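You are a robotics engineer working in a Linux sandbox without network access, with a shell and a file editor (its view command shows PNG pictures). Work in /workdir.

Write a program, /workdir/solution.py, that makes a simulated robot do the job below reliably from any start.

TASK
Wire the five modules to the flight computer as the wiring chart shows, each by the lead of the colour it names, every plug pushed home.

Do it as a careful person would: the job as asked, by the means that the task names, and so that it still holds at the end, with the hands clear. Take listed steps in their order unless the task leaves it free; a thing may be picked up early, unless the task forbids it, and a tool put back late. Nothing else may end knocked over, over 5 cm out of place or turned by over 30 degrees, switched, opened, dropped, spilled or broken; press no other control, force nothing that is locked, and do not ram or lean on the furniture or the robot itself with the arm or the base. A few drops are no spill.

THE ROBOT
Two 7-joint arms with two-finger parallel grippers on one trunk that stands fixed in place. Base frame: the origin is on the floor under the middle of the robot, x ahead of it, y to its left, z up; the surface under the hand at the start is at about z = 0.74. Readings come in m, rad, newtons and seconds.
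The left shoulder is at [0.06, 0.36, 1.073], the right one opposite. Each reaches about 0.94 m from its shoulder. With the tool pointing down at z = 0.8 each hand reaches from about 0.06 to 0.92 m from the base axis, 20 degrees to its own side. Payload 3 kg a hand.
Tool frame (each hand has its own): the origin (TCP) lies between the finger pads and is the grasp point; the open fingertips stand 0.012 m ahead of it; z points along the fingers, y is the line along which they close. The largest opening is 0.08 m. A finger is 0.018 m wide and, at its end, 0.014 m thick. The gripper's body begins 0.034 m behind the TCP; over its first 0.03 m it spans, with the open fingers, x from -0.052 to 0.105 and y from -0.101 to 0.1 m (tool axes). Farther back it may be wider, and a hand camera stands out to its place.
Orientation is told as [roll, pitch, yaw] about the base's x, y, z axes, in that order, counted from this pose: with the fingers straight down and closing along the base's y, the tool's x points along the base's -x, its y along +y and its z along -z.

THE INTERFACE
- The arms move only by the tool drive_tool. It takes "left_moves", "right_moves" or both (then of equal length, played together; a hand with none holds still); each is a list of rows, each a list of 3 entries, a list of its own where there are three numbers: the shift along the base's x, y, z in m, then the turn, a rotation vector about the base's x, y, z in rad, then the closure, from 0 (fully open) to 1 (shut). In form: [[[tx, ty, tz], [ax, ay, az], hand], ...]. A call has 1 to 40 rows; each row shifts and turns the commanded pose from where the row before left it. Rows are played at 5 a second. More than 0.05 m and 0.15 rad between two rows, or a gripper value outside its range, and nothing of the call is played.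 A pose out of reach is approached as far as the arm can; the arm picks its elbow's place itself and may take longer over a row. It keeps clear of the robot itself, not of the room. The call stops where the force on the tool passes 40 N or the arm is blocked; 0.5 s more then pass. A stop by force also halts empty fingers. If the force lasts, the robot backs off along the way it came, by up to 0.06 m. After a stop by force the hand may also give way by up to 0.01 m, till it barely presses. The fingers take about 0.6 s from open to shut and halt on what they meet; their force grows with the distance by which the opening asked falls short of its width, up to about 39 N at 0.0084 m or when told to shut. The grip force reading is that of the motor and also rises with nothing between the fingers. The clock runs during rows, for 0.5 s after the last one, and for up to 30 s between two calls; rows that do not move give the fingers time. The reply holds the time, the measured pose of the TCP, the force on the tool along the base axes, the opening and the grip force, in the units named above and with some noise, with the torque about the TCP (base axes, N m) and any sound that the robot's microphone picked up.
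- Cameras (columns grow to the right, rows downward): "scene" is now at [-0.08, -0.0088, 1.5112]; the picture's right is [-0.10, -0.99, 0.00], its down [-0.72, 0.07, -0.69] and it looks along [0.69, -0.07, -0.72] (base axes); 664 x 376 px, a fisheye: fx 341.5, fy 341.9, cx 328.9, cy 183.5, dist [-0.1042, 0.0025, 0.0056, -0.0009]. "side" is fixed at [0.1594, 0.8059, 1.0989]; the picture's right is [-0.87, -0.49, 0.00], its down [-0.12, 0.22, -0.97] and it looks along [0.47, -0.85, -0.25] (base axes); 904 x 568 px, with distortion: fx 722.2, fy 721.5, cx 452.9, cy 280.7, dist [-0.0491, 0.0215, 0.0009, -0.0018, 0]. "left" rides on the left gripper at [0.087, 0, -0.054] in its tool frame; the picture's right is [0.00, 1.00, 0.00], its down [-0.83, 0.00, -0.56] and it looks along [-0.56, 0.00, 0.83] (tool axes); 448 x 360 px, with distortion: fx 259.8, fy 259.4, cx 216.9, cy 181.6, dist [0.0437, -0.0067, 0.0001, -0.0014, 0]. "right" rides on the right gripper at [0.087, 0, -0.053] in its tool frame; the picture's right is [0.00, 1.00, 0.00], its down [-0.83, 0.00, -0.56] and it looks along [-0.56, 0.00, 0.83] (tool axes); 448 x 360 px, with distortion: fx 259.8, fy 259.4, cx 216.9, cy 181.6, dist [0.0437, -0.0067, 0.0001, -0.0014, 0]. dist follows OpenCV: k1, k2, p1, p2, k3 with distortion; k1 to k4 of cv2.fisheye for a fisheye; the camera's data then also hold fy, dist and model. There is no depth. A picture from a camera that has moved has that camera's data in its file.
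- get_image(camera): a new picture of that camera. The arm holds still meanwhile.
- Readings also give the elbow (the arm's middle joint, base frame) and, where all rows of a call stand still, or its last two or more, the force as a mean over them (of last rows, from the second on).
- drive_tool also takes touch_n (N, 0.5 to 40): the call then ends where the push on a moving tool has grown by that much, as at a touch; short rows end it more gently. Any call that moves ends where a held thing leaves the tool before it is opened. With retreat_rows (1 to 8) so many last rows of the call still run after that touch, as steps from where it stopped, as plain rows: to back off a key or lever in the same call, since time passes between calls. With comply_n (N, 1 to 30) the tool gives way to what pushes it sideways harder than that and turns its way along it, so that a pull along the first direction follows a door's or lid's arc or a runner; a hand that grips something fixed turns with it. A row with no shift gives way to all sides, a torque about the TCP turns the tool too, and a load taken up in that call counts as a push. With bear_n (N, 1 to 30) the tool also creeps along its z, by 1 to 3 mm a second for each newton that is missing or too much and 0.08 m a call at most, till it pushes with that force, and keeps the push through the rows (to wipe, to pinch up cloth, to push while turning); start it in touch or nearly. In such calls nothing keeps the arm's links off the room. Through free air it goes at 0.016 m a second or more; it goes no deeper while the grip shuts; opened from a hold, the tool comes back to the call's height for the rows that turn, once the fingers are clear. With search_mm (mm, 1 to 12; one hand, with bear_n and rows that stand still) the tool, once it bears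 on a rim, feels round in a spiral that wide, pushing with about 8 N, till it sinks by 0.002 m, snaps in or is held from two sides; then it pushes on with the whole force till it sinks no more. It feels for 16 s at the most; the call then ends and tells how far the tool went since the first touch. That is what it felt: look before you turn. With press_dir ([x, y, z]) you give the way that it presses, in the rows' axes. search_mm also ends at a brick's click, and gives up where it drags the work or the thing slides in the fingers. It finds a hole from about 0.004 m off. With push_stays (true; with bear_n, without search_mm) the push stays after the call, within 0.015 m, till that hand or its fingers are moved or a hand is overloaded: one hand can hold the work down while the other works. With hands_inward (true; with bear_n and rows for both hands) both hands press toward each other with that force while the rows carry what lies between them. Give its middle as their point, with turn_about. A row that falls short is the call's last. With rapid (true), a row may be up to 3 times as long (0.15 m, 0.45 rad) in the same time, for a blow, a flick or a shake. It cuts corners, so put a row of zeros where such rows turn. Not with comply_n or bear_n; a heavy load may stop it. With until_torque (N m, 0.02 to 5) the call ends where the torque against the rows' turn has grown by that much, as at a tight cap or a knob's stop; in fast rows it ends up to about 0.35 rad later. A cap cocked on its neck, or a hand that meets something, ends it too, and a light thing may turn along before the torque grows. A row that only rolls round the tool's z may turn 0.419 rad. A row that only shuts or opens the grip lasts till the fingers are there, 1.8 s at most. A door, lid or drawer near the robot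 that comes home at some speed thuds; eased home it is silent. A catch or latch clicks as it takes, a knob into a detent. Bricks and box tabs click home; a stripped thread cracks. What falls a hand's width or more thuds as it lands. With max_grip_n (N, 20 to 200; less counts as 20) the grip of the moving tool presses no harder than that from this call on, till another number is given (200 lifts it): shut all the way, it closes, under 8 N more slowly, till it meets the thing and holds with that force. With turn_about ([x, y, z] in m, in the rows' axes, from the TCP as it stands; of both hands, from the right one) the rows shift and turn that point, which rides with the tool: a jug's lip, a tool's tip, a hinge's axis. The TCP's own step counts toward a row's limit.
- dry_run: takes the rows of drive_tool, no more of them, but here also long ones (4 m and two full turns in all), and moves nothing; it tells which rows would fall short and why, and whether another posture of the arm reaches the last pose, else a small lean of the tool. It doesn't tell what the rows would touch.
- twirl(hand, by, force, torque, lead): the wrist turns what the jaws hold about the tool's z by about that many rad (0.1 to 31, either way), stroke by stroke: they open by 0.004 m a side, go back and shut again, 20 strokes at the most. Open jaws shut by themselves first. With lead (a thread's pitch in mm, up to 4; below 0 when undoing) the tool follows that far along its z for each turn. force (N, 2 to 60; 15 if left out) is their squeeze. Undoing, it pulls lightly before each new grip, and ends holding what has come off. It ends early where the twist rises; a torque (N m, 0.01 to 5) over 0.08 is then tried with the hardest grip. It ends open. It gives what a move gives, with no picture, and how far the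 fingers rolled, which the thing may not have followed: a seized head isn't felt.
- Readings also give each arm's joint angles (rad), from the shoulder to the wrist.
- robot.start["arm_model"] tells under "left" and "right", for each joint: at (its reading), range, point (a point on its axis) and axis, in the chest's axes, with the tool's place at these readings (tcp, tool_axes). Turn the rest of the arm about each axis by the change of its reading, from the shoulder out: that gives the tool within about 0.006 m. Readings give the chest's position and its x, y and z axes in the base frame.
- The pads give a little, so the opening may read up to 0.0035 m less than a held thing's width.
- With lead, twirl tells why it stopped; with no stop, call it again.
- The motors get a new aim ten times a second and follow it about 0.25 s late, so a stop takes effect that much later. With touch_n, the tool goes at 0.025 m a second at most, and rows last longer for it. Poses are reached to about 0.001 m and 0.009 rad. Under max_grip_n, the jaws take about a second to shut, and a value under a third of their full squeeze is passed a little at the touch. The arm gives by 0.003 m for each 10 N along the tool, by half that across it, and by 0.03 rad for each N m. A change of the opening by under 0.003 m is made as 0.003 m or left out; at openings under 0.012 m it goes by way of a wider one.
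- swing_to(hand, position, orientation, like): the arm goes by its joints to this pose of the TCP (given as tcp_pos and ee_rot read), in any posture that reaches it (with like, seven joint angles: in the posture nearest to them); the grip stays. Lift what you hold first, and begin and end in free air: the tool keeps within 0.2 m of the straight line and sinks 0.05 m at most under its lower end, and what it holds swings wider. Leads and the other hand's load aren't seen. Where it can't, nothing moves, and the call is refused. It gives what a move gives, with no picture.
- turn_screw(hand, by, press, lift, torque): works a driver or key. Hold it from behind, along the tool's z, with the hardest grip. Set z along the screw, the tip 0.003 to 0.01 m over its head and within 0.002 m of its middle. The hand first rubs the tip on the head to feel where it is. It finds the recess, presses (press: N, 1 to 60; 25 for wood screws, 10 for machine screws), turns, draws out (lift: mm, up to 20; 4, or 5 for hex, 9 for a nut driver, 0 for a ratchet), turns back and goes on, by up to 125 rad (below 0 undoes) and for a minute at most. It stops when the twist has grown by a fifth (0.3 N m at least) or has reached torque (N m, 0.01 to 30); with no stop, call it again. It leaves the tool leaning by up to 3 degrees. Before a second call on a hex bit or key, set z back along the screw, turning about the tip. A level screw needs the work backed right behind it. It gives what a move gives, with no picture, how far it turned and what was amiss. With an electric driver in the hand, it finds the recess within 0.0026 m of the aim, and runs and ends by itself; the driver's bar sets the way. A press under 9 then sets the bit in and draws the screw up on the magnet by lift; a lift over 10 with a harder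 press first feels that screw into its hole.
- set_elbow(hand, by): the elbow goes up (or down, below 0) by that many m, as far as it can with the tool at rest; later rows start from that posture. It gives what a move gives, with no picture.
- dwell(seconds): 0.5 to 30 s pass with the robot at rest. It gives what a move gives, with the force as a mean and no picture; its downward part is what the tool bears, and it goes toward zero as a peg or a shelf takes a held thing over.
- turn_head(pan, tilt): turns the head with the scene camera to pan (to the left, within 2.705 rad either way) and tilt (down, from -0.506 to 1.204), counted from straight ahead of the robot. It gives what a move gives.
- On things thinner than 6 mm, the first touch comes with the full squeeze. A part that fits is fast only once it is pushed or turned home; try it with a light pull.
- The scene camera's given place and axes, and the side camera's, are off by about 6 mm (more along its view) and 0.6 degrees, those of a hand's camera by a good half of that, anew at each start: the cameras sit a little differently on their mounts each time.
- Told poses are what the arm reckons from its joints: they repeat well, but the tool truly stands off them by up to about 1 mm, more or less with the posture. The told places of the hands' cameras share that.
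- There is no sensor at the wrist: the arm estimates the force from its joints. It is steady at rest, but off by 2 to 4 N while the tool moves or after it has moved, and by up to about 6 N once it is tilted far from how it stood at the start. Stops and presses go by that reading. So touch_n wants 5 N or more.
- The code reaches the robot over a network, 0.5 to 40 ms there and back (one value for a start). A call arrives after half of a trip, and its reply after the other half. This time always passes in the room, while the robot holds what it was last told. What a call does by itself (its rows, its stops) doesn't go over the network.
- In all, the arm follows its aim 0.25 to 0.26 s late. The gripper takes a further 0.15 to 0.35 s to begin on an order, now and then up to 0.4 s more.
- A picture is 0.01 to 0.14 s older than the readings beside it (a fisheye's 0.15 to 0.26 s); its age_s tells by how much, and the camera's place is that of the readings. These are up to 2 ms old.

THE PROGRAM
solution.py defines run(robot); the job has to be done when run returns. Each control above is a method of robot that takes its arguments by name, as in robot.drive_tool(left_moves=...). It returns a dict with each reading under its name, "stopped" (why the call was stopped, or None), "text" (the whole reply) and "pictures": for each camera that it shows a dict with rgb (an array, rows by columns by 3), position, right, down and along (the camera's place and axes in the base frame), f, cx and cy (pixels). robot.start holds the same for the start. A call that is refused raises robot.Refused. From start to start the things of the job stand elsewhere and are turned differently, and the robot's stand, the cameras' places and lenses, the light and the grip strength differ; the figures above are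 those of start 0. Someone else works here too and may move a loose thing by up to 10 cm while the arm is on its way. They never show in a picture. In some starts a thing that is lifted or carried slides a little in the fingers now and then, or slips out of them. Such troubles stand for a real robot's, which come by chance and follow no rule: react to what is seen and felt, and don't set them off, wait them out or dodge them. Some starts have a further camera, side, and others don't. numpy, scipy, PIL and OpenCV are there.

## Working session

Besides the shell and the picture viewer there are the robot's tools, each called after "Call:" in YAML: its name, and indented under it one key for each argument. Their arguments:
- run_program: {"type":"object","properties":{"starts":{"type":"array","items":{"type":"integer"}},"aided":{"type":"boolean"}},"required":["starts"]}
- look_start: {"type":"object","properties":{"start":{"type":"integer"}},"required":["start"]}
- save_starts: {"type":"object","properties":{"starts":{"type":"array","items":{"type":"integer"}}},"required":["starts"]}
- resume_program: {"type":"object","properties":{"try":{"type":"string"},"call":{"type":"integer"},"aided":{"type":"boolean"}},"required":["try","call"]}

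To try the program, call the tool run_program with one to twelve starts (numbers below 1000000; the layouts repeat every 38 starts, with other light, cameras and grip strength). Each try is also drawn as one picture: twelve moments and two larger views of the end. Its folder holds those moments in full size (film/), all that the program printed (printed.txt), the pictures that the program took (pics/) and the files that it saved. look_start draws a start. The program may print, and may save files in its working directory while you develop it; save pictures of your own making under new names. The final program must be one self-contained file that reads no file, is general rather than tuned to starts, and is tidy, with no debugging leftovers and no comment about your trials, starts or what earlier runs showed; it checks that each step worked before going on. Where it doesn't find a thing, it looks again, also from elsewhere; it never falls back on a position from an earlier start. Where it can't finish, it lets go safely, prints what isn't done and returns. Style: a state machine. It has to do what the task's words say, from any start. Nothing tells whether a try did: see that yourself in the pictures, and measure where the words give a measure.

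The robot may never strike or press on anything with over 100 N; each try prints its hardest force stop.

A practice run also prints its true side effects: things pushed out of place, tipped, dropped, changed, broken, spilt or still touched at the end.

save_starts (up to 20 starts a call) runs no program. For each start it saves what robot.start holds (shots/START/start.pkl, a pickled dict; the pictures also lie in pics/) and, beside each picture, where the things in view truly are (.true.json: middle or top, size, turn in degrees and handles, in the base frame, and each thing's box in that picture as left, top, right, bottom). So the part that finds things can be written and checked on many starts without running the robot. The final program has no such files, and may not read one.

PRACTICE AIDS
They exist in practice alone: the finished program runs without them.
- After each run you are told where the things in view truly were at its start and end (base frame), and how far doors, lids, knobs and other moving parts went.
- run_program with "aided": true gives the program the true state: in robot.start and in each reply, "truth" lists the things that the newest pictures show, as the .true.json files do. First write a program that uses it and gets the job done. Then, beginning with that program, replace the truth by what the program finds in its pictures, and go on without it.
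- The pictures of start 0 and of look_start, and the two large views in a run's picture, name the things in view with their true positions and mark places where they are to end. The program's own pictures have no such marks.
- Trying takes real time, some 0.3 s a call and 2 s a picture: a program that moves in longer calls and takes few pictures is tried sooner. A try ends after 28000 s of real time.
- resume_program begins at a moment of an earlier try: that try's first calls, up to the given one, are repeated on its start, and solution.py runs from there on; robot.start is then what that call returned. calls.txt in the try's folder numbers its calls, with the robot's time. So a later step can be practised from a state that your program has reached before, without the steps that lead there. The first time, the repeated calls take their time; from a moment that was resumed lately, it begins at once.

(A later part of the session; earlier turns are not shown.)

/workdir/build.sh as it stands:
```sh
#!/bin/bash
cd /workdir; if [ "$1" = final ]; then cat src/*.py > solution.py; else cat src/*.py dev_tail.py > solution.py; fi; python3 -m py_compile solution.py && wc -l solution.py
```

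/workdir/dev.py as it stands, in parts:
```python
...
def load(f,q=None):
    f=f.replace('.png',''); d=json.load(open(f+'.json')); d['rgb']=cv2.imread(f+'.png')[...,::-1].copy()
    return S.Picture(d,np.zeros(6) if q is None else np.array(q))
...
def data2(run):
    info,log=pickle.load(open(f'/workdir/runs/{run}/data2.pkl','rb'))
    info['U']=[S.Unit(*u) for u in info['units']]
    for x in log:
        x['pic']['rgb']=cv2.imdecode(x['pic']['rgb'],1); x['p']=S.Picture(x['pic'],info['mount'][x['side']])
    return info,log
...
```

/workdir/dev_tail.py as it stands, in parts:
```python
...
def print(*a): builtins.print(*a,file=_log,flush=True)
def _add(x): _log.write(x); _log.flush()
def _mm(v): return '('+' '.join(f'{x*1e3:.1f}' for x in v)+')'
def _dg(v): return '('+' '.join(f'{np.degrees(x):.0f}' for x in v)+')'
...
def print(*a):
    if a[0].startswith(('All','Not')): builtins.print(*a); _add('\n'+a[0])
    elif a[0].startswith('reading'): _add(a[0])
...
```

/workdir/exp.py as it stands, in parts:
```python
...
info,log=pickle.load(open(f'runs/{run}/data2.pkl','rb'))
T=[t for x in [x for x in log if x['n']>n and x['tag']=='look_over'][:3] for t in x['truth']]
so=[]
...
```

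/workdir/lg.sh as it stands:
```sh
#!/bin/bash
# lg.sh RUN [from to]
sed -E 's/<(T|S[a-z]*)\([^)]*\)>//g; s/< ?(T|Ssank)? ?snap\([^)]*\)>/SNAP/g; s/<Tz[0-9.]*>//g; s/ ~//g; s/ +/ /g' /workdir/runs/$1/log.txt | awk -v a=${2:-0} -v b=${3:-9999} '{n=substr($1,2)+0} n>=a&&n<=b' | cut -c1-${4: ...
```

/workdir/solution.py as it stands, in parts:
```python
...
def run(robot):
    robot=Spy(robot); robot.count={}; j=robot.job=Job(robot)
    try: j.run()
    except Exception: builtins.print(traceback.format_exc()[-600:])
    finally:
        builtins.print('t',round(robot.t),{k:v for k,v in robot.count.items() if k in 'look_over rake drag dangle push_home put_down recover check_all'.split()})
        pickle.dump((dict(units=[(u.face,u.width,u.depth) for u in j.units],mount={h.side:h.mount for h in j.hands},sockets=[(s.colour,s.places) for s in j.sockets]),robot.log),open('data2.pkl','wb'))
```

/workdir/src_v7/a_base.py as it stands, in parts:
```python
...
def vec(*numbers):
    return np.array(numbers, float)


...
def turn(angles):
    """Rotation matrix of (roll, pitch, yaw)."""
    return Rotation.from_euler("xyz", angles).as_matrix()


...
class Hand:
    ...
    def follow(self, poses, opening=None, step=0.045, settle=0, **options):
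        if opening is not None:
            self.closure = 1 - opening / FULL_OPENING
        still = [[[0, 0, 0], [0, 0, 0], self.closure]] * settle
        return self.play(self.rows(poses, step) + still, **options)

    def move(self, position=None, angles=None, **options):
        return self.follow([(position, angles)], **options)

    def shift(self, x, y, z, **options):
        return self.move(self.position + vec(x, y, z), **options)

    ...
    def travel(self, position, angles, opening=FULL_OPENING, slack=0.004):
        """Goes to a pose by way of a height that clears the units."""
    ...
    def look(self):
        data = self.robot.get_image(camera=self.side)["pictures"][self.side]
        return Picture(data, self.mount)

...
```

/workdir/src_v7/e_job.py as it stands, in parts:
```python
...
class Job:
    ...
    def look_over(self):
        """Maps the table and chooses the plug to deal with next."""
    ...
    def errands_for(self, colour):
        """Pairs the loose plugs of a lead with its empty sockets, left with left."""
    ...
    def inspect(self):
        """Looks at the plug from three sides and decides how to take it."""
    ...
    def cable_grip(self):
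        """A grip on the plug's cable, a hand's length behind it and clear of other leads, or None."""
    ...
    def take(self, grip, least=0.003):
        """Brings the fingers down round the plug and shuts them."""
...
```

View /workdir/runs/049_start51/film.png

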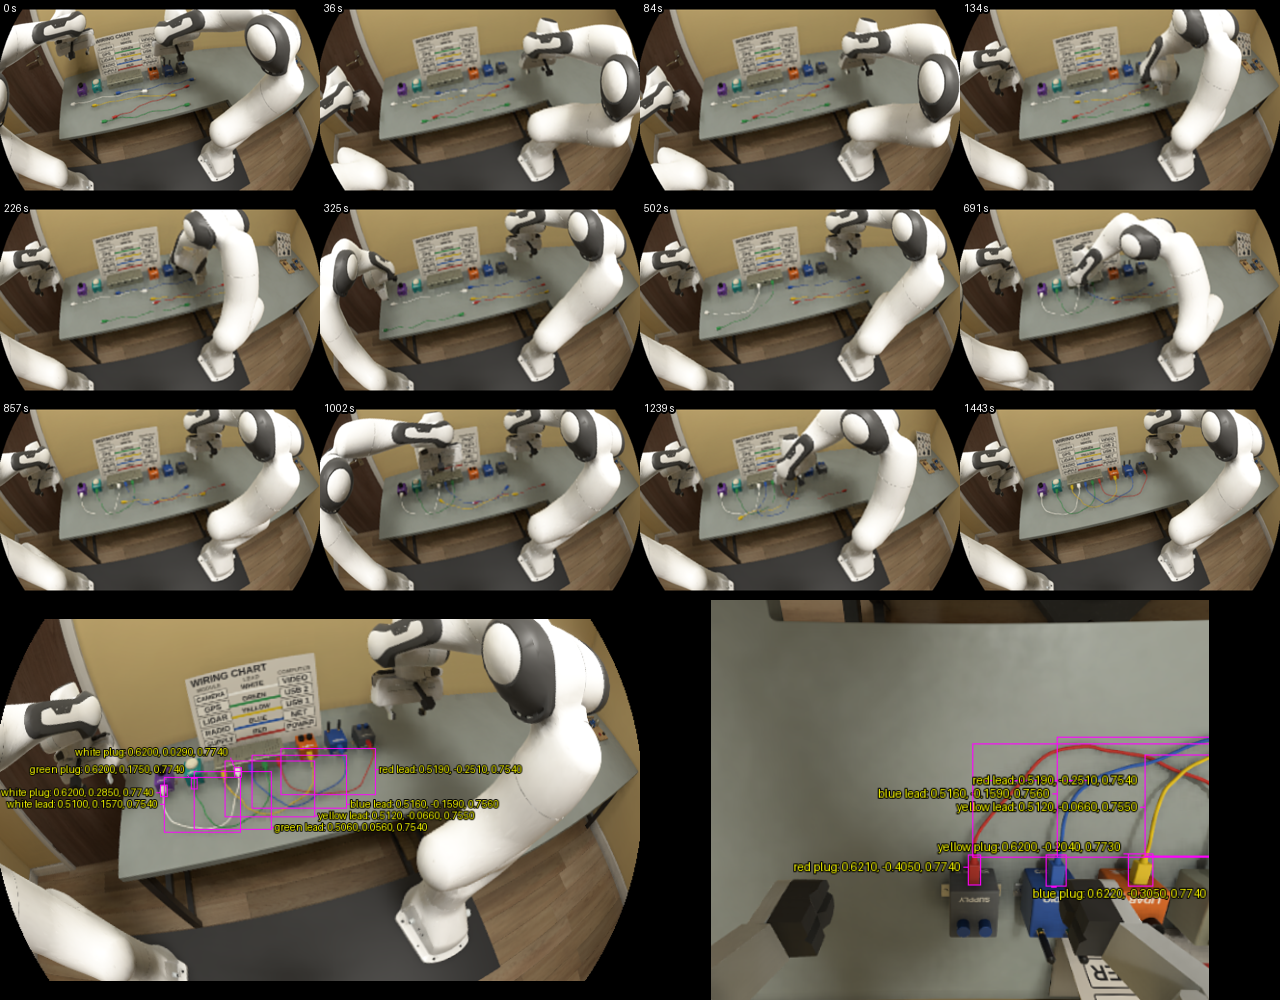

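```bash
cd /workdir && grep -l PUSH_AGAIN runs/049_*/log.txt; for s in 52 64 57; do echo == $s; ./lg.sh 049_start$s 190 999 150 | cut -c1-130; done; python3 - <<'E'
import pickle,cv2,numpy as np
info,log=pickle.load(open('runs/049_start51/data2.pkl','rb'))
print([(x['n'],x['tag'][:3],x['side'][0]) for x in log if 505<x['n']<545])
E
grep -c DANGLE runs/04[379]_*/log.txt | grep -v ':0'
```

```text
runs/049_start52/log.txt
runs/049_start64/log.txt
== 52
c205 white C D126 y-52 l(1 0 -93) | gD SNAP
c230 green C D227 y-52 l(3 -3 -90) | gD SNAP
c256 green M D239 y334 l(-0 -4 97) | gD SNAP
c282 white M D104 y410 l(-1 -0 73) | gD SNAP
c308 yellow C D77 y-146 l(-2 -3 85) | g lean-10 al20 snag3 op-1.4 | PUT_DOWN 
c330 yellow C D136 y118 l(-4 6 90) | gD SNAP 
c356 blue C D111 y-149 l(-1 -2 81) | gD SNAP
c381 red C D183 y-139 r(-1 -1 84) | gD !!red plug did not go home | PUT_DOWN
c408 red C D136 y-65 l(-5 -1 78) | gD al2 SNAP
c433 yellow M D134 y-286 r(-2 1 -71) | g SNAP
c459 blue M D157 y-416 r(-1 0 -91) | gD SNAP
c484 red M D231 y-448 r(-1 1 -93) | gD SNAP
c509 CHECK r+ b+ y+ r+ g1.1/0.42/0 b+ w2.0/0.71/0 y+ g+ w+ | PUSH_AGAIN 
c539 CHECK r+ b+ y+ r+ g+ b+ w+ y+ g+ w+
== 64
c208 blue C PARK D55 y-4 l(1 -1 60) | g lean-10 al20 | PUT_DOWN 
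c230 white C D105 y-68 l(-1 7 -45) | g SNAP
c255 green C D244 y-52 l(3 -1 -92) | gD SNAP
c281 blue C D137 y4 l(-4 -1 90) sc0.60 snag12 | DRAG <Sz24.2>
c297 blue C D144 y7 l(-5 0 92) sc0.60 | g tilt al-20 snag2 | PUT_DOWN
c318 blue C D138 y-26 l(-3 -0 93) | gD SNAP
c343 green M D240 y334 l(-1 -2 96) | gD SNAP
c368 white M D105 y377 l(-0 0 54) | gD SNAP
c392 yellow C D174 y-139 l(-2 -2 90) | gD SNAP
c417 red C D216 y-142 r(-3 0 90) | gD SNAP
c443 yellow M D198 y-308 r(-1 -5 -95) | g SNAP
c470 blue M D113 y-408 r(-2 0 -76) | gD SNAP
c494 red M D237 y-440 r(1 1 -94) | gD SNAP
c519 CHECK r+ b+ y+ r+ g2.9/0.53/-13 b+ w+ y+ g+ w+ | PUSH_AGAIN 
c549 CHECK r+ b+ y+ r+ g+ b+ w+ y+ g+ w+
== 57
c207 blue C PARK D60 y-5 r(-1 4 63) | g lean-10 | PUT_DOWN 
c232 white C D60 y-53 r(0 2 -73) | g lean10 | PUT_DOWN 
c255 white C D153 y-104 r(0 7 -90) | gD SNAP 
c283 green C D162 y-44 r(-4 -0 -78) | gD SNAP 
c310 blue C D135 y10 r(0 -2 98) sc0.59 snag20 | DRAG <Sz26.2>
c328 blue C D143 y14 sc0.59 r(-0 1 101) sc0.60 snag22 | DRAG <S popz30.1>
c346 CHECK r- b- y- r- g- b- w+ y- g- w-
c375 green C D27 y-40 r(0 0 -36) | g lean10 | PUT_DOWN 
c398 green C D145 y-94 r(-0 -1 -73) | gD SNAP
c425 blue C D141 y32 r(-5 0 105) | g al2 snag1 SNAP
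c452 green M D228 y301 l(2 -0 96) | gD SNAP 
c480 white M D102 y377 l(-0 0 45) | gD <S snap(-1.1 -0.2 -1.2)>
c506 yellow C D122 y-148 r(3 -1 83) | g | PUT_DOWN
c530 yellow C D138 y112 l(0 7 89) | gD SNAP
c557 red C D202 y-136 r(1 1 89) | gD SNAP
c584 yellow M D156 y-314 r(-6 -0 -82) | gD SNAP
c611 blue M D95 y-397 r(-2 -0 -96) | g lean5 | PUT_DOWN
c633 blue M D141 y-380 r(-1 1 -113) | gD SNAP
c659 red M D230 y-436 r(-2 -0 -90) | gD SNAP 
c687 CHECK r+ b+ y+ r+ g+ b+ w+ y+ g+ w+
[(510, 'loo', 'l'), (511, 'loo', 'r'), (513, 'loo', 'l'), (515, 'ins', 'l'), (517, 'ins', 'l'), (519, 'ins', 'l'), (531, 'loo', 'l'), (532, 'loo', 'r'), (534, 'loo', 'l'), (537, 'ins', 'r'), (539, 'ins', 'r'), (541, 'ins', 'r')]
runs/043_start22/log.txt:1
runs/047_start40/log.txt:1
runs/047_start44/log.txt:1
runs/049_start51/log.txt:3
```

```bash
cd /workdir && python3 - <<'E'
import pickle,cv2,numpy as np
info,log=pickle.load(open('runs/049_start51/data2.pkl','rb'))
I=[]
for x in log:
    if x['n'] in (513,517,519,531,532,534):
        im=cv2.imdecode(x['pic']['rgb'],1)[...,::-1].copy(); cv2.putText(im,str(x['n']),(5,20),0,.7,(0,0,255),2); I.append(im); print(x['n'],x['pos'],x['plug'])
cv2.imwrite('/tmp/a.png',np.vstack([np.hstack(I[:3]),np.hstack(I[3:])]))
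E
sed -n 519,532p runs/049_start51/calls.txt | cut -c1-200; grep DANGLE runs/049_start51/log.txt
```

```text
513 [ 0.4845 -0.0152  1.0062] {'colour': 'yellow', 'centre': array([0.41342944, 0.07453248, 0.74799291]), 'angles': array([1.54077591, 0.00214176, 1.62342259])}
517 [0.5168 0.033  0.8648] {'colour': 'yellow', 'centre': array([0.51781376, 0.03364582, 0.747     ]), 'angles': array([0.        , 0.        , 0.78539816])}
519 [0.5188 0.0334 0.8648] {'colour': 'yellow', 'centre': array([0.51781376, 0.03364582, 0.747     ]), 'angles': array([0.        , 0.        , 0.78539816])}
531 [0.4843 0.4049 1.0057] {'colour': 'yellow', 'centre': array([0.51706755, 0.03127237, 0.74837242]), 'angles': array([ 1.5666787 , -0.03423289,  0.75718886])}
532 [ 0.4852 -0.4348  1.0053] {'colour': 'yellow', 'centre': array([0.51706755, 0.03127237, 0.74837242]), 'angles': array([ 1.5666787 , -0.03423289,  0.75718886])}
534 [ 0.4856 -0.0152  1.0052] {'colour': 'yellow', 'centre': array([0.51706755, 0.03127237, 0.74837242]), 'angles': array([ 1.5666787 , -0.03423289,  0.75718886])}
519 1015.7 s get_image
520 1018.3 s drive_tool
521 1020.2 s drive_tool
522 1020.9 s drive_tool
523 1022.4 s drive_tool
524 1028.9 s drive_tool
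525 1031.5 s drive_tool
526 1039.0 s drive_tool
527 1040.5 s drive_tool
528 1042.0 s drive_tool
529 1043.0 s drive_tool
530 1046.1 s drive_tool
531 1046.2 s get_image
532 1046.2 s get_image
c402 yellow C D150 y59 l(89 0 83) | DANGLE <Tz16.0> !!fingers meet something beside  ~
c440 yellow C D130 y34 l(85 0 80) | DANGLE ~
c506 yellow C D117 y49 l(90 -2 43) | DANGLE < thudz265.7>
```

View /tmp/a.png

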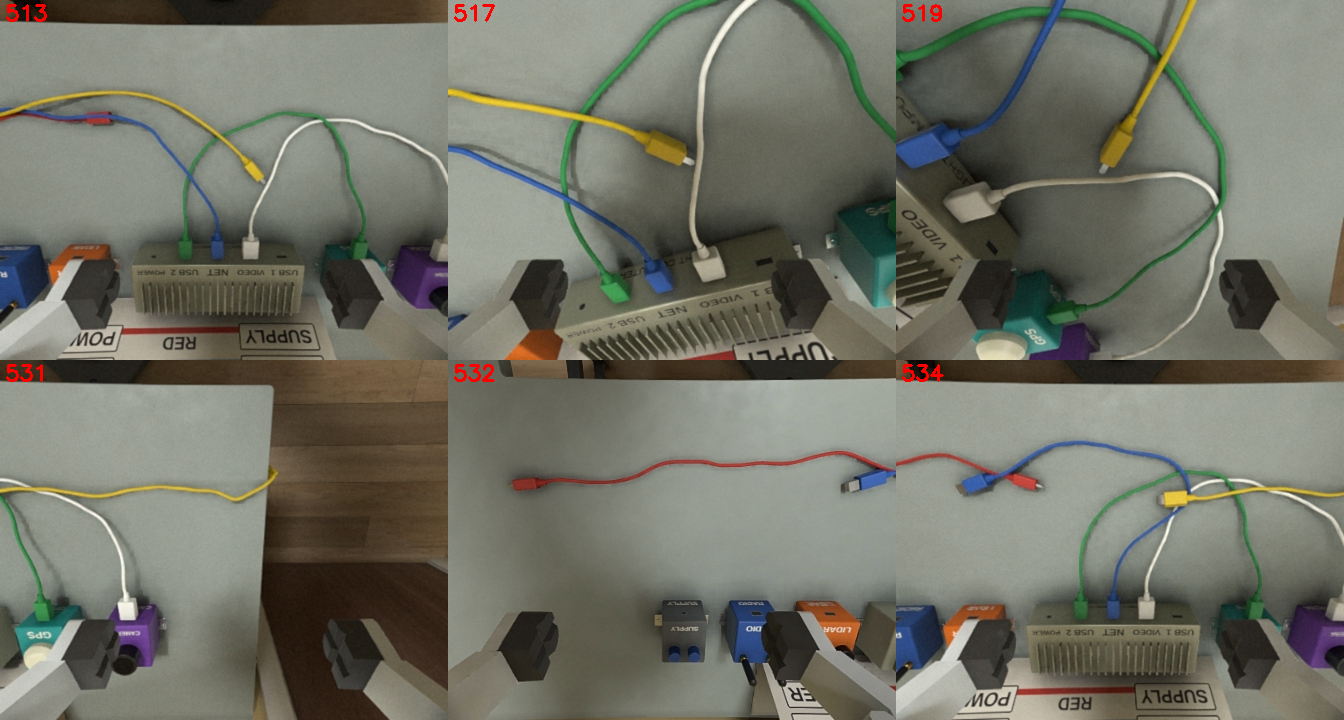

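```bash
cd /workdir && sed -i "s/for t in x\['truth'\]\]/for t in x['truth'] or []]/" exp.py && cat > e13.py <<'E'
def prep(j,colour,on_module,filled):
    for s in j.sockets: s.filled=(s.colour[0]+'CM'[int(s.on_module)]) in filled.split()
    j.look_over()
    j.socket=[s for s in j.sockets if s.colour==colour and s.on_module==on_module][0]
    j.plug=[p for p,s in j.errands_for(colour) if s is j.socket][0]; j.parking=False
    j.inspect(); j.grip=j.cable_grip(); _add(f'\nplug {_mm(j.plug.centre)} {_dg(j.plug.angles)} grip {_mm(j.grip.position)} {_dg(j.grip.angles)}')
SH=[]
def shot(j,name,other=True):
    ims=[j.hand.look().rgb,j.hands[j.hand is j.hands[0]].look().rgb]
    im=np.vstack(ims)[...,::-1].copy(); cv2.putText(im,name,(5,20),0,.7,(0,0,255),2); SH.append(im); cv2.imwrite('shots.png',np.hstack(SH))
def experiment(j):
    prep(j,'yellow',False,'wC wM gC gM bC')
    hand,grip=j.hand,j.grip; o=j.hands[hand is j.hands[0]]
    o.travel(grip.position+vec(0.0,-0.27,0.09),(0,-0.6,1.57),slack=.05)
    j.take(grip,least=0.0012); shot(j,'taken')
    lift = turn(grip.angles) @ vec(0.02, 0, np.linalg.norm(j.plug.centre - grip.position) + 0.02)
    if hand.move(grip.position + lift, step=0.005, touch_n=7): hand.follow([], settle=10)
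    shot(j,'up')
    way = turn((0, 0, grip.angles[2] -1.5))[:, 0]
    high, low = hand.position, np.r_[hand.position[:2], grip.position[2] + 0.006]
    hand.follow([(low + (high - low) * np.cos(arc) - 0.07 * np.sin(arc) ** 2 * way, None) for arc in np.linspace(0.3, np.pi / 2, 6)], step=0.005, touch_n=10)
    shot(j,'landed')
    hand.grip(0.028); shot(j,'open')
    hand.shift(0,0,0.035,step=.01); shot(j,'35')
    hand.shift(0,0,0.07); shot(j,'105')
    raise SystemError
E
python3 exp.py 049_start51 519 "$(cat e13.py)"
```

```text
(no output)
```

Call:
resume_program:
  try: "049_start51"
  call: 519

```text
start 51: the program ran to its end; ended at 1067 s after 34 calls; force stops 0; side effects: dw yellow lead is still touched; picture: runs/050_start51/film.png
truly, at the start (base frame, m): white lead middle [0.577, 0.119, 0.743]; white plug middle [0.583, 0.359, 0.746], turned -1.0 degrees; white plug middle [0.553, -0.12, 0.746], turned 169.0 degrees; green lead middle [0.396, -0.09, 0.743]; green plug middle [0.405, 0.151, 0.746], turned -2.0 degrees; green plug middle [0.387, -0.33, 0.746], turned 178.0 degrees; yellow lead middle [0.516, -0.038, 0.747]; yellow plug middle [0.53, 0.202, 0.748], turned -74.0 degrees; yellow plug middle [0.473, -0.274, 0.748], turned 34.0 degrees; blue lead middle [0.575, -0.198, 0.743]; blue plug middle [0.585, 0.044, 0.747], turned -1.0 degrees; blue plug middle [0.565, -0.44, 0.747], turned 178.0 degrees; red lead middle [0.468, -0.149, 0.743]; red plug middle [0.418, 0.086, 0.746], turned 12.0 degrees; red plug middle [0.518, -0.384, 0.746], turned -170.0 degrees; wiring chart middle [0.799, -0.067, 0.885], turned -89.0 degrees
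truly, at the end (base frame, m): white lead middle [0.509, 0.157, 0.755]; white plug middle [0.62, 0.285, 0.774], turned -90.0 degrees; white plug middle [0.62, 0.029, 0.774], turned -90.0 degrees; green lead middle [0.506, 0.06, 0.755]; green plug middle [0.62, 0.175, 0.774], turned -90.0 degrees; green plug middle [0.62, -0.059, 0.774], turned -90.0 degrees; yellow lead middle [0.41, -0.111, 0.807]; yellow plug middle [0.374, 0.032, 0.777], turned 97.0 degrees; yellow plug middle [0.447, -0.328, 0.748], turned -123.0 degrees; blue lead middle [0.473, -0.144, 0.751]; blue plug middle [0.621, -0.016, 0.774], turned -88.0 degrees; blue plug middle [0.493, -0.357, 0.748], turned -155.0 degrees; red lead middle [0.459, -0.4, 0.743]; red plug middle [0.451, -0.161, 0.746], turned 3.0 degrees; red plug middle [0.467, -0.64, 0.746], turned -176.0 degrees; wiring chart middle [0.799, -0.067, 0.885], turned -89.0 degrees
Traceback (most recent call last):
  File "solution.py", line 1467, in run
    try: j.run()
         ~~~~~^^
  File "solution.py", line 889, in run
    state = state()
  File "solution.py", line 1478, in _setup
    experiment(j); return j.look_over
    ~~~~~~~~~~^^^
  File "solution.py", line 1505, in experiment
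    raise SystemError
SystemError

t 1067 {'look_over': 1}

c0 yellow C D117 y49 l(89 -1 44)
plug (516.9 31.2 748.3) (89 -1 44) grip (438.3 -65.4 753.5) (0 0 51)
```

```bash
cd /workdir && python3 -c "
import cv2,numpy as np
a=cv2.imread('runs/050_start51/shots.png'); w=a.shape[1]//2
cv2.imwrite('/tmp/a.png',np.vstack([a[:,:w],a[:,w:]]))"
```

```text
(no output)
```

View /tmp/a.png

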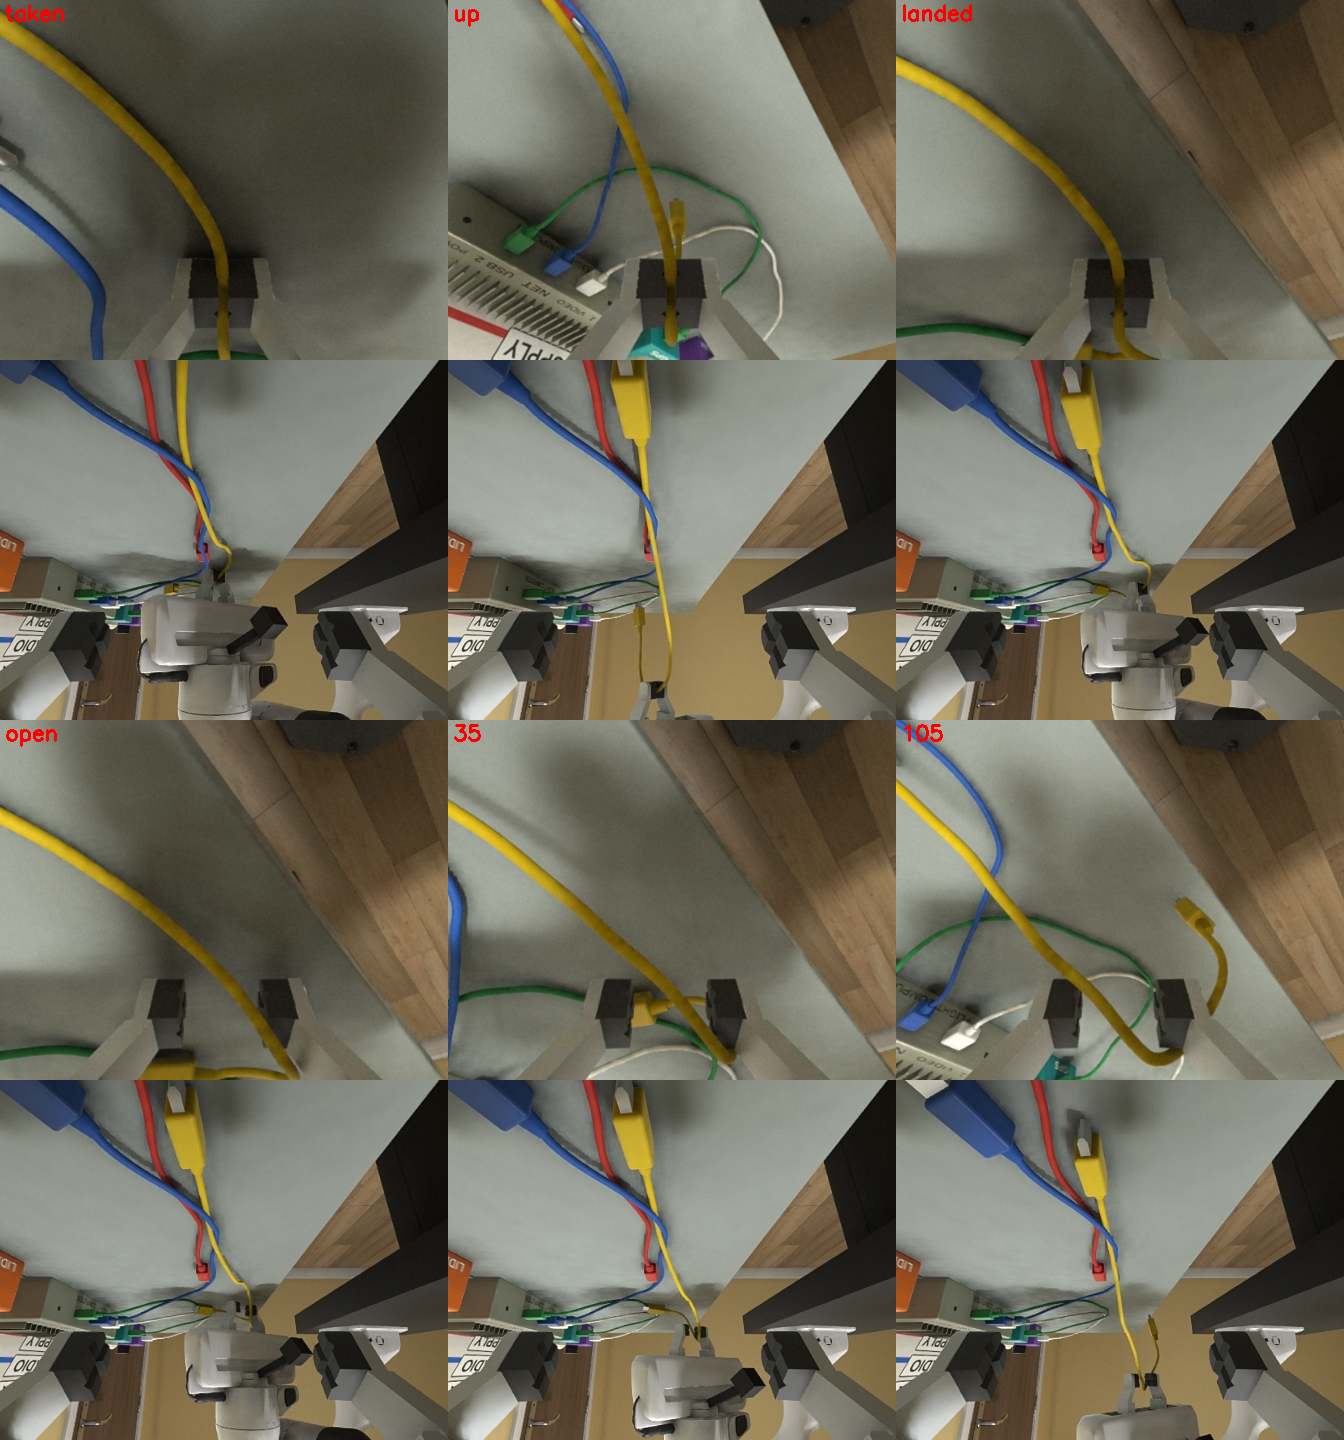

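```bash
cd /workdir && cat > e13.py <<'E'
def prep(j,colour,on_module,filled=None):
    if filled:
        for s in j.sockets: s.filled=(s.colour[0]+'CM'[int(s.on_module)]) in filled.split()
    j.look_over()
    j.socket=[s for s in j.sockets if s.colour==colour and s.on_module==on_module][0]
    j.plug=[p for p,s in j.errands_for(colour) if s is j.socket][0]; j.parking=False
    j.inspect(); j.grip=j.cable_grip(); _add(f'\nplug {_mm(j.plug.centre)} {_dg(j.plug.angles)} grip {_mm(j.grip.position)} {_dg(j.grip.angles)}')
SH=[]
def shot(j,name):
    im=j.hand.look().rgb[...,::-1].copy(); cv2.putText(im,name,(5,25),0,.9,(0,0,255),2); SH.append(cv2.resize(im,None,fx=.6,fy=.6,interpolation=cv2.INTER_AREA))
    L=SH+[SH[0]*0]*(-len(SH)%5); cv2.imwrite('shots.png',np.vstack([np.hstack(L[i:i+5]) for i in range(0,len(L),5)]))
def trial(j,landing,sweep):
    hand,grip=j.hand,j.grip
    j.take(grip,least=0.0012)
    lift = turn(grip.angles) @ vec(0.02, 0, np.linalg.norm(j.plug.centre - grip.position) + 0.02)
    if hand.move(grip.position + lift, step=0.005, touch_n=7): hand.follow([], settle=10)
    way = turn((0, 0, grip.angles[2] +landing))[:, 0]
    high, low = hand.position, np.r_[hand.position[:2], grip.position[2] + 0.006]
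    hand.follow([(low + (high - low) * np.cos(arc) - sweep * np.sin(arc) ** 2 * way, None) for arc in np.linspace(0.3, np.pi / 2, 6)], step=0.005, touch_n=10)
    shot(j,'landed')
    hand.grip(0.028); shot(j,'open')
    hand.move(hand.position+turn(hand.angles)@vec(-0.045,0,0),step=.005,touch_n=10); shot(j,'back')
    hand.shift(0,0,0.035,step=.01); shot(j,'35')
    hand.shift(0,0,0.07); shot(j,'105')
def experiment(j):
    prep(j,'yellow',False,'wC wM gC gM bC')
    for landing in (-1.5,1.5,-1.5,1.5):
        trial(j,landing,0.07); prep(j,'yellow',False)
    raise SystemError
E
python3 exp.py 049_start51 519 "$(cat e13.py)"; sed -i 's/builtins.print(traceback.format_exc()\[-600:\])/builtins.print(traceback.format_exc()[-150:])/' solution.py
```

```text
(no output)
```

Call:
resume_program:
  try: "049_start51"
  call: 519

```text
start 51: the program ran to its end; ended at 1599 s after 276 calls; force stops 0; side effects: none; picture: runs/051_start51/film.png
truly, at the start (base frame, m): white lead middle [0.577, 0.119, 0.743]; white plug middle [0.583, 0.359, 0.746], turned -1.0 degrees; white plug middle [0.553, -0.12, 0.746], turned 169.0 degrees; green lead middle [0.396, -0.09, 0.743]; green plug middle [0.405, 0.151, 0.746], turned -2.0 degrees; green plug middle [0.387, -0.33, 0.746], turned 178.0 degrees; yellow lead middle [0.516, -0.038, 0.747]; yellow plug middle [0.53, 0.202, 0.748], turned -74.0 degrees; yellow plug middle [0.473, -0.274, 0.748], turned 34.0 degrees; blue lead middle [0.575, -0.198, 0.743]; blue plug middle [0.585, 0.044, 0.747], turned -1.0 degrees; blue plug middle [0.565, -0.44, 0.747], turned 178.0 degrees; red lead middle [0.468, -0.149, 0.743]; red plug middle [0.418, 0.086, 0.746], turned 12.0 degrees; red plug middle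 [0.518, -0.384, 0.746], turned -170.0 degrees; wiring chart middle [0.799, -0.067, 0.885], turned -89.0 degrees
truly, at the end (base frame, m): white lead middle [0.51, 0.155, 0.753]; white plug middle [0.62, 0.285, 0.774], turned -90.0 degrees; white plug middle [0.62, 0.029, 0.774], turned -90.0 degrees; green lead middle [0.506, 0.059, 0.754]; green plug middle [0.62, 0.175, 0.774], turned -90.0 degrees; green plug middle [0.62, -0.059, 0.774], turned -90.0 degrees; yellow lead middle [0.517, -0.058, 0.759]; yellow plug middle [0.62, -0.205, 0.775], turned 90.0 degrees; yellow plug middle [0.62, 0.073, 0.775], turned 90.0 degrees; blue lead middle [0.515, -0.159, 0.756]; blue plug middle [0.621, -0.016, 0.774], turned -89.0 degrees; blue plug middle [0.623, -0.305, 0.774], turned -90.0 degrees; red lead middle [0.518, -0.254, 0.755]; red plug middle [0.62, -0.103, 0.774], turned -90.0 degrees; red plug middle [0.621, -0.405, 0.774], turned -90.0 degrees
All five modules are wired.
t 1599 {'look_over': 12, 'recover': 2, 'put_down': 3, 'dangle': 1, 'push_home': 5, 'check_all': 1}

c0 yellow C D117 y49 l(88 -0 44)
plug (517.1 31.2 748.2) (88 -0 44) grip (436.8 -66.9 753.5) (0 0 51) ~
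c27 yellow C D178 y43 l(53 1 -18)
plug (454.3 28.8 749.9) (53 1 -18) grip (372.3 -74.4 753.5) (0 0 52) <Tz16.3>
c43 yellow C D178 y44 l(44 -0 -19) | gD op2.1 | PUT_DOWN ~
c63 yellow C D136 y119 l(63 0 63) | DANGLE <Tz16.0> !!fingers meet something beside  ~ < thudz266.0>
c80 yellow M OUT D150 y53 r(24 2 -154) | g back op-0.1 | PUT_DOWN ~
c105 yellow C D153 y-156 r(-8 -1 94) | gD al20 | PUT_DOWN
c127 yellow C D136 y113 l(-7 0 91) | gD <T(-6.2 -0.4 -0.1)> <Ssank(-3.5 -0.6 -0.0)> <T snap(0.4 -0.6 -0.1)>
c153 red C D171 y-175 r(-1 1 77) | gD <T(-9.4 -0.2 -0.3)> <Ssank(-2.7 -0.4 -0.1)> <T snap(-0.3 -0.1 -0.1)>
c179 yellow M D130 y-304 r(-3 -7 -100) | gD <T(-6.8 0.1 -0.1)> <Ssank snap(-0.7 0.1 1.5)>
c204 blue M D169 y-319 r(0 0 -51) | g <T(-5.3 -0.0 -0.3)> < snap(-0.0 0.2 -0.2)>
c228 red M D180 y-458 r(-0 2 -87) | gD <T(-7.5 -0.2 -0.3)> <Ssank(-4.9 -0.5 -0.5)> < snap(-0.4 -0.4 -0.3)>
c253 CHECK r+ b+ y+ r+ g+ b+ w+ y+ g+ w+
All five modules are wired.
```

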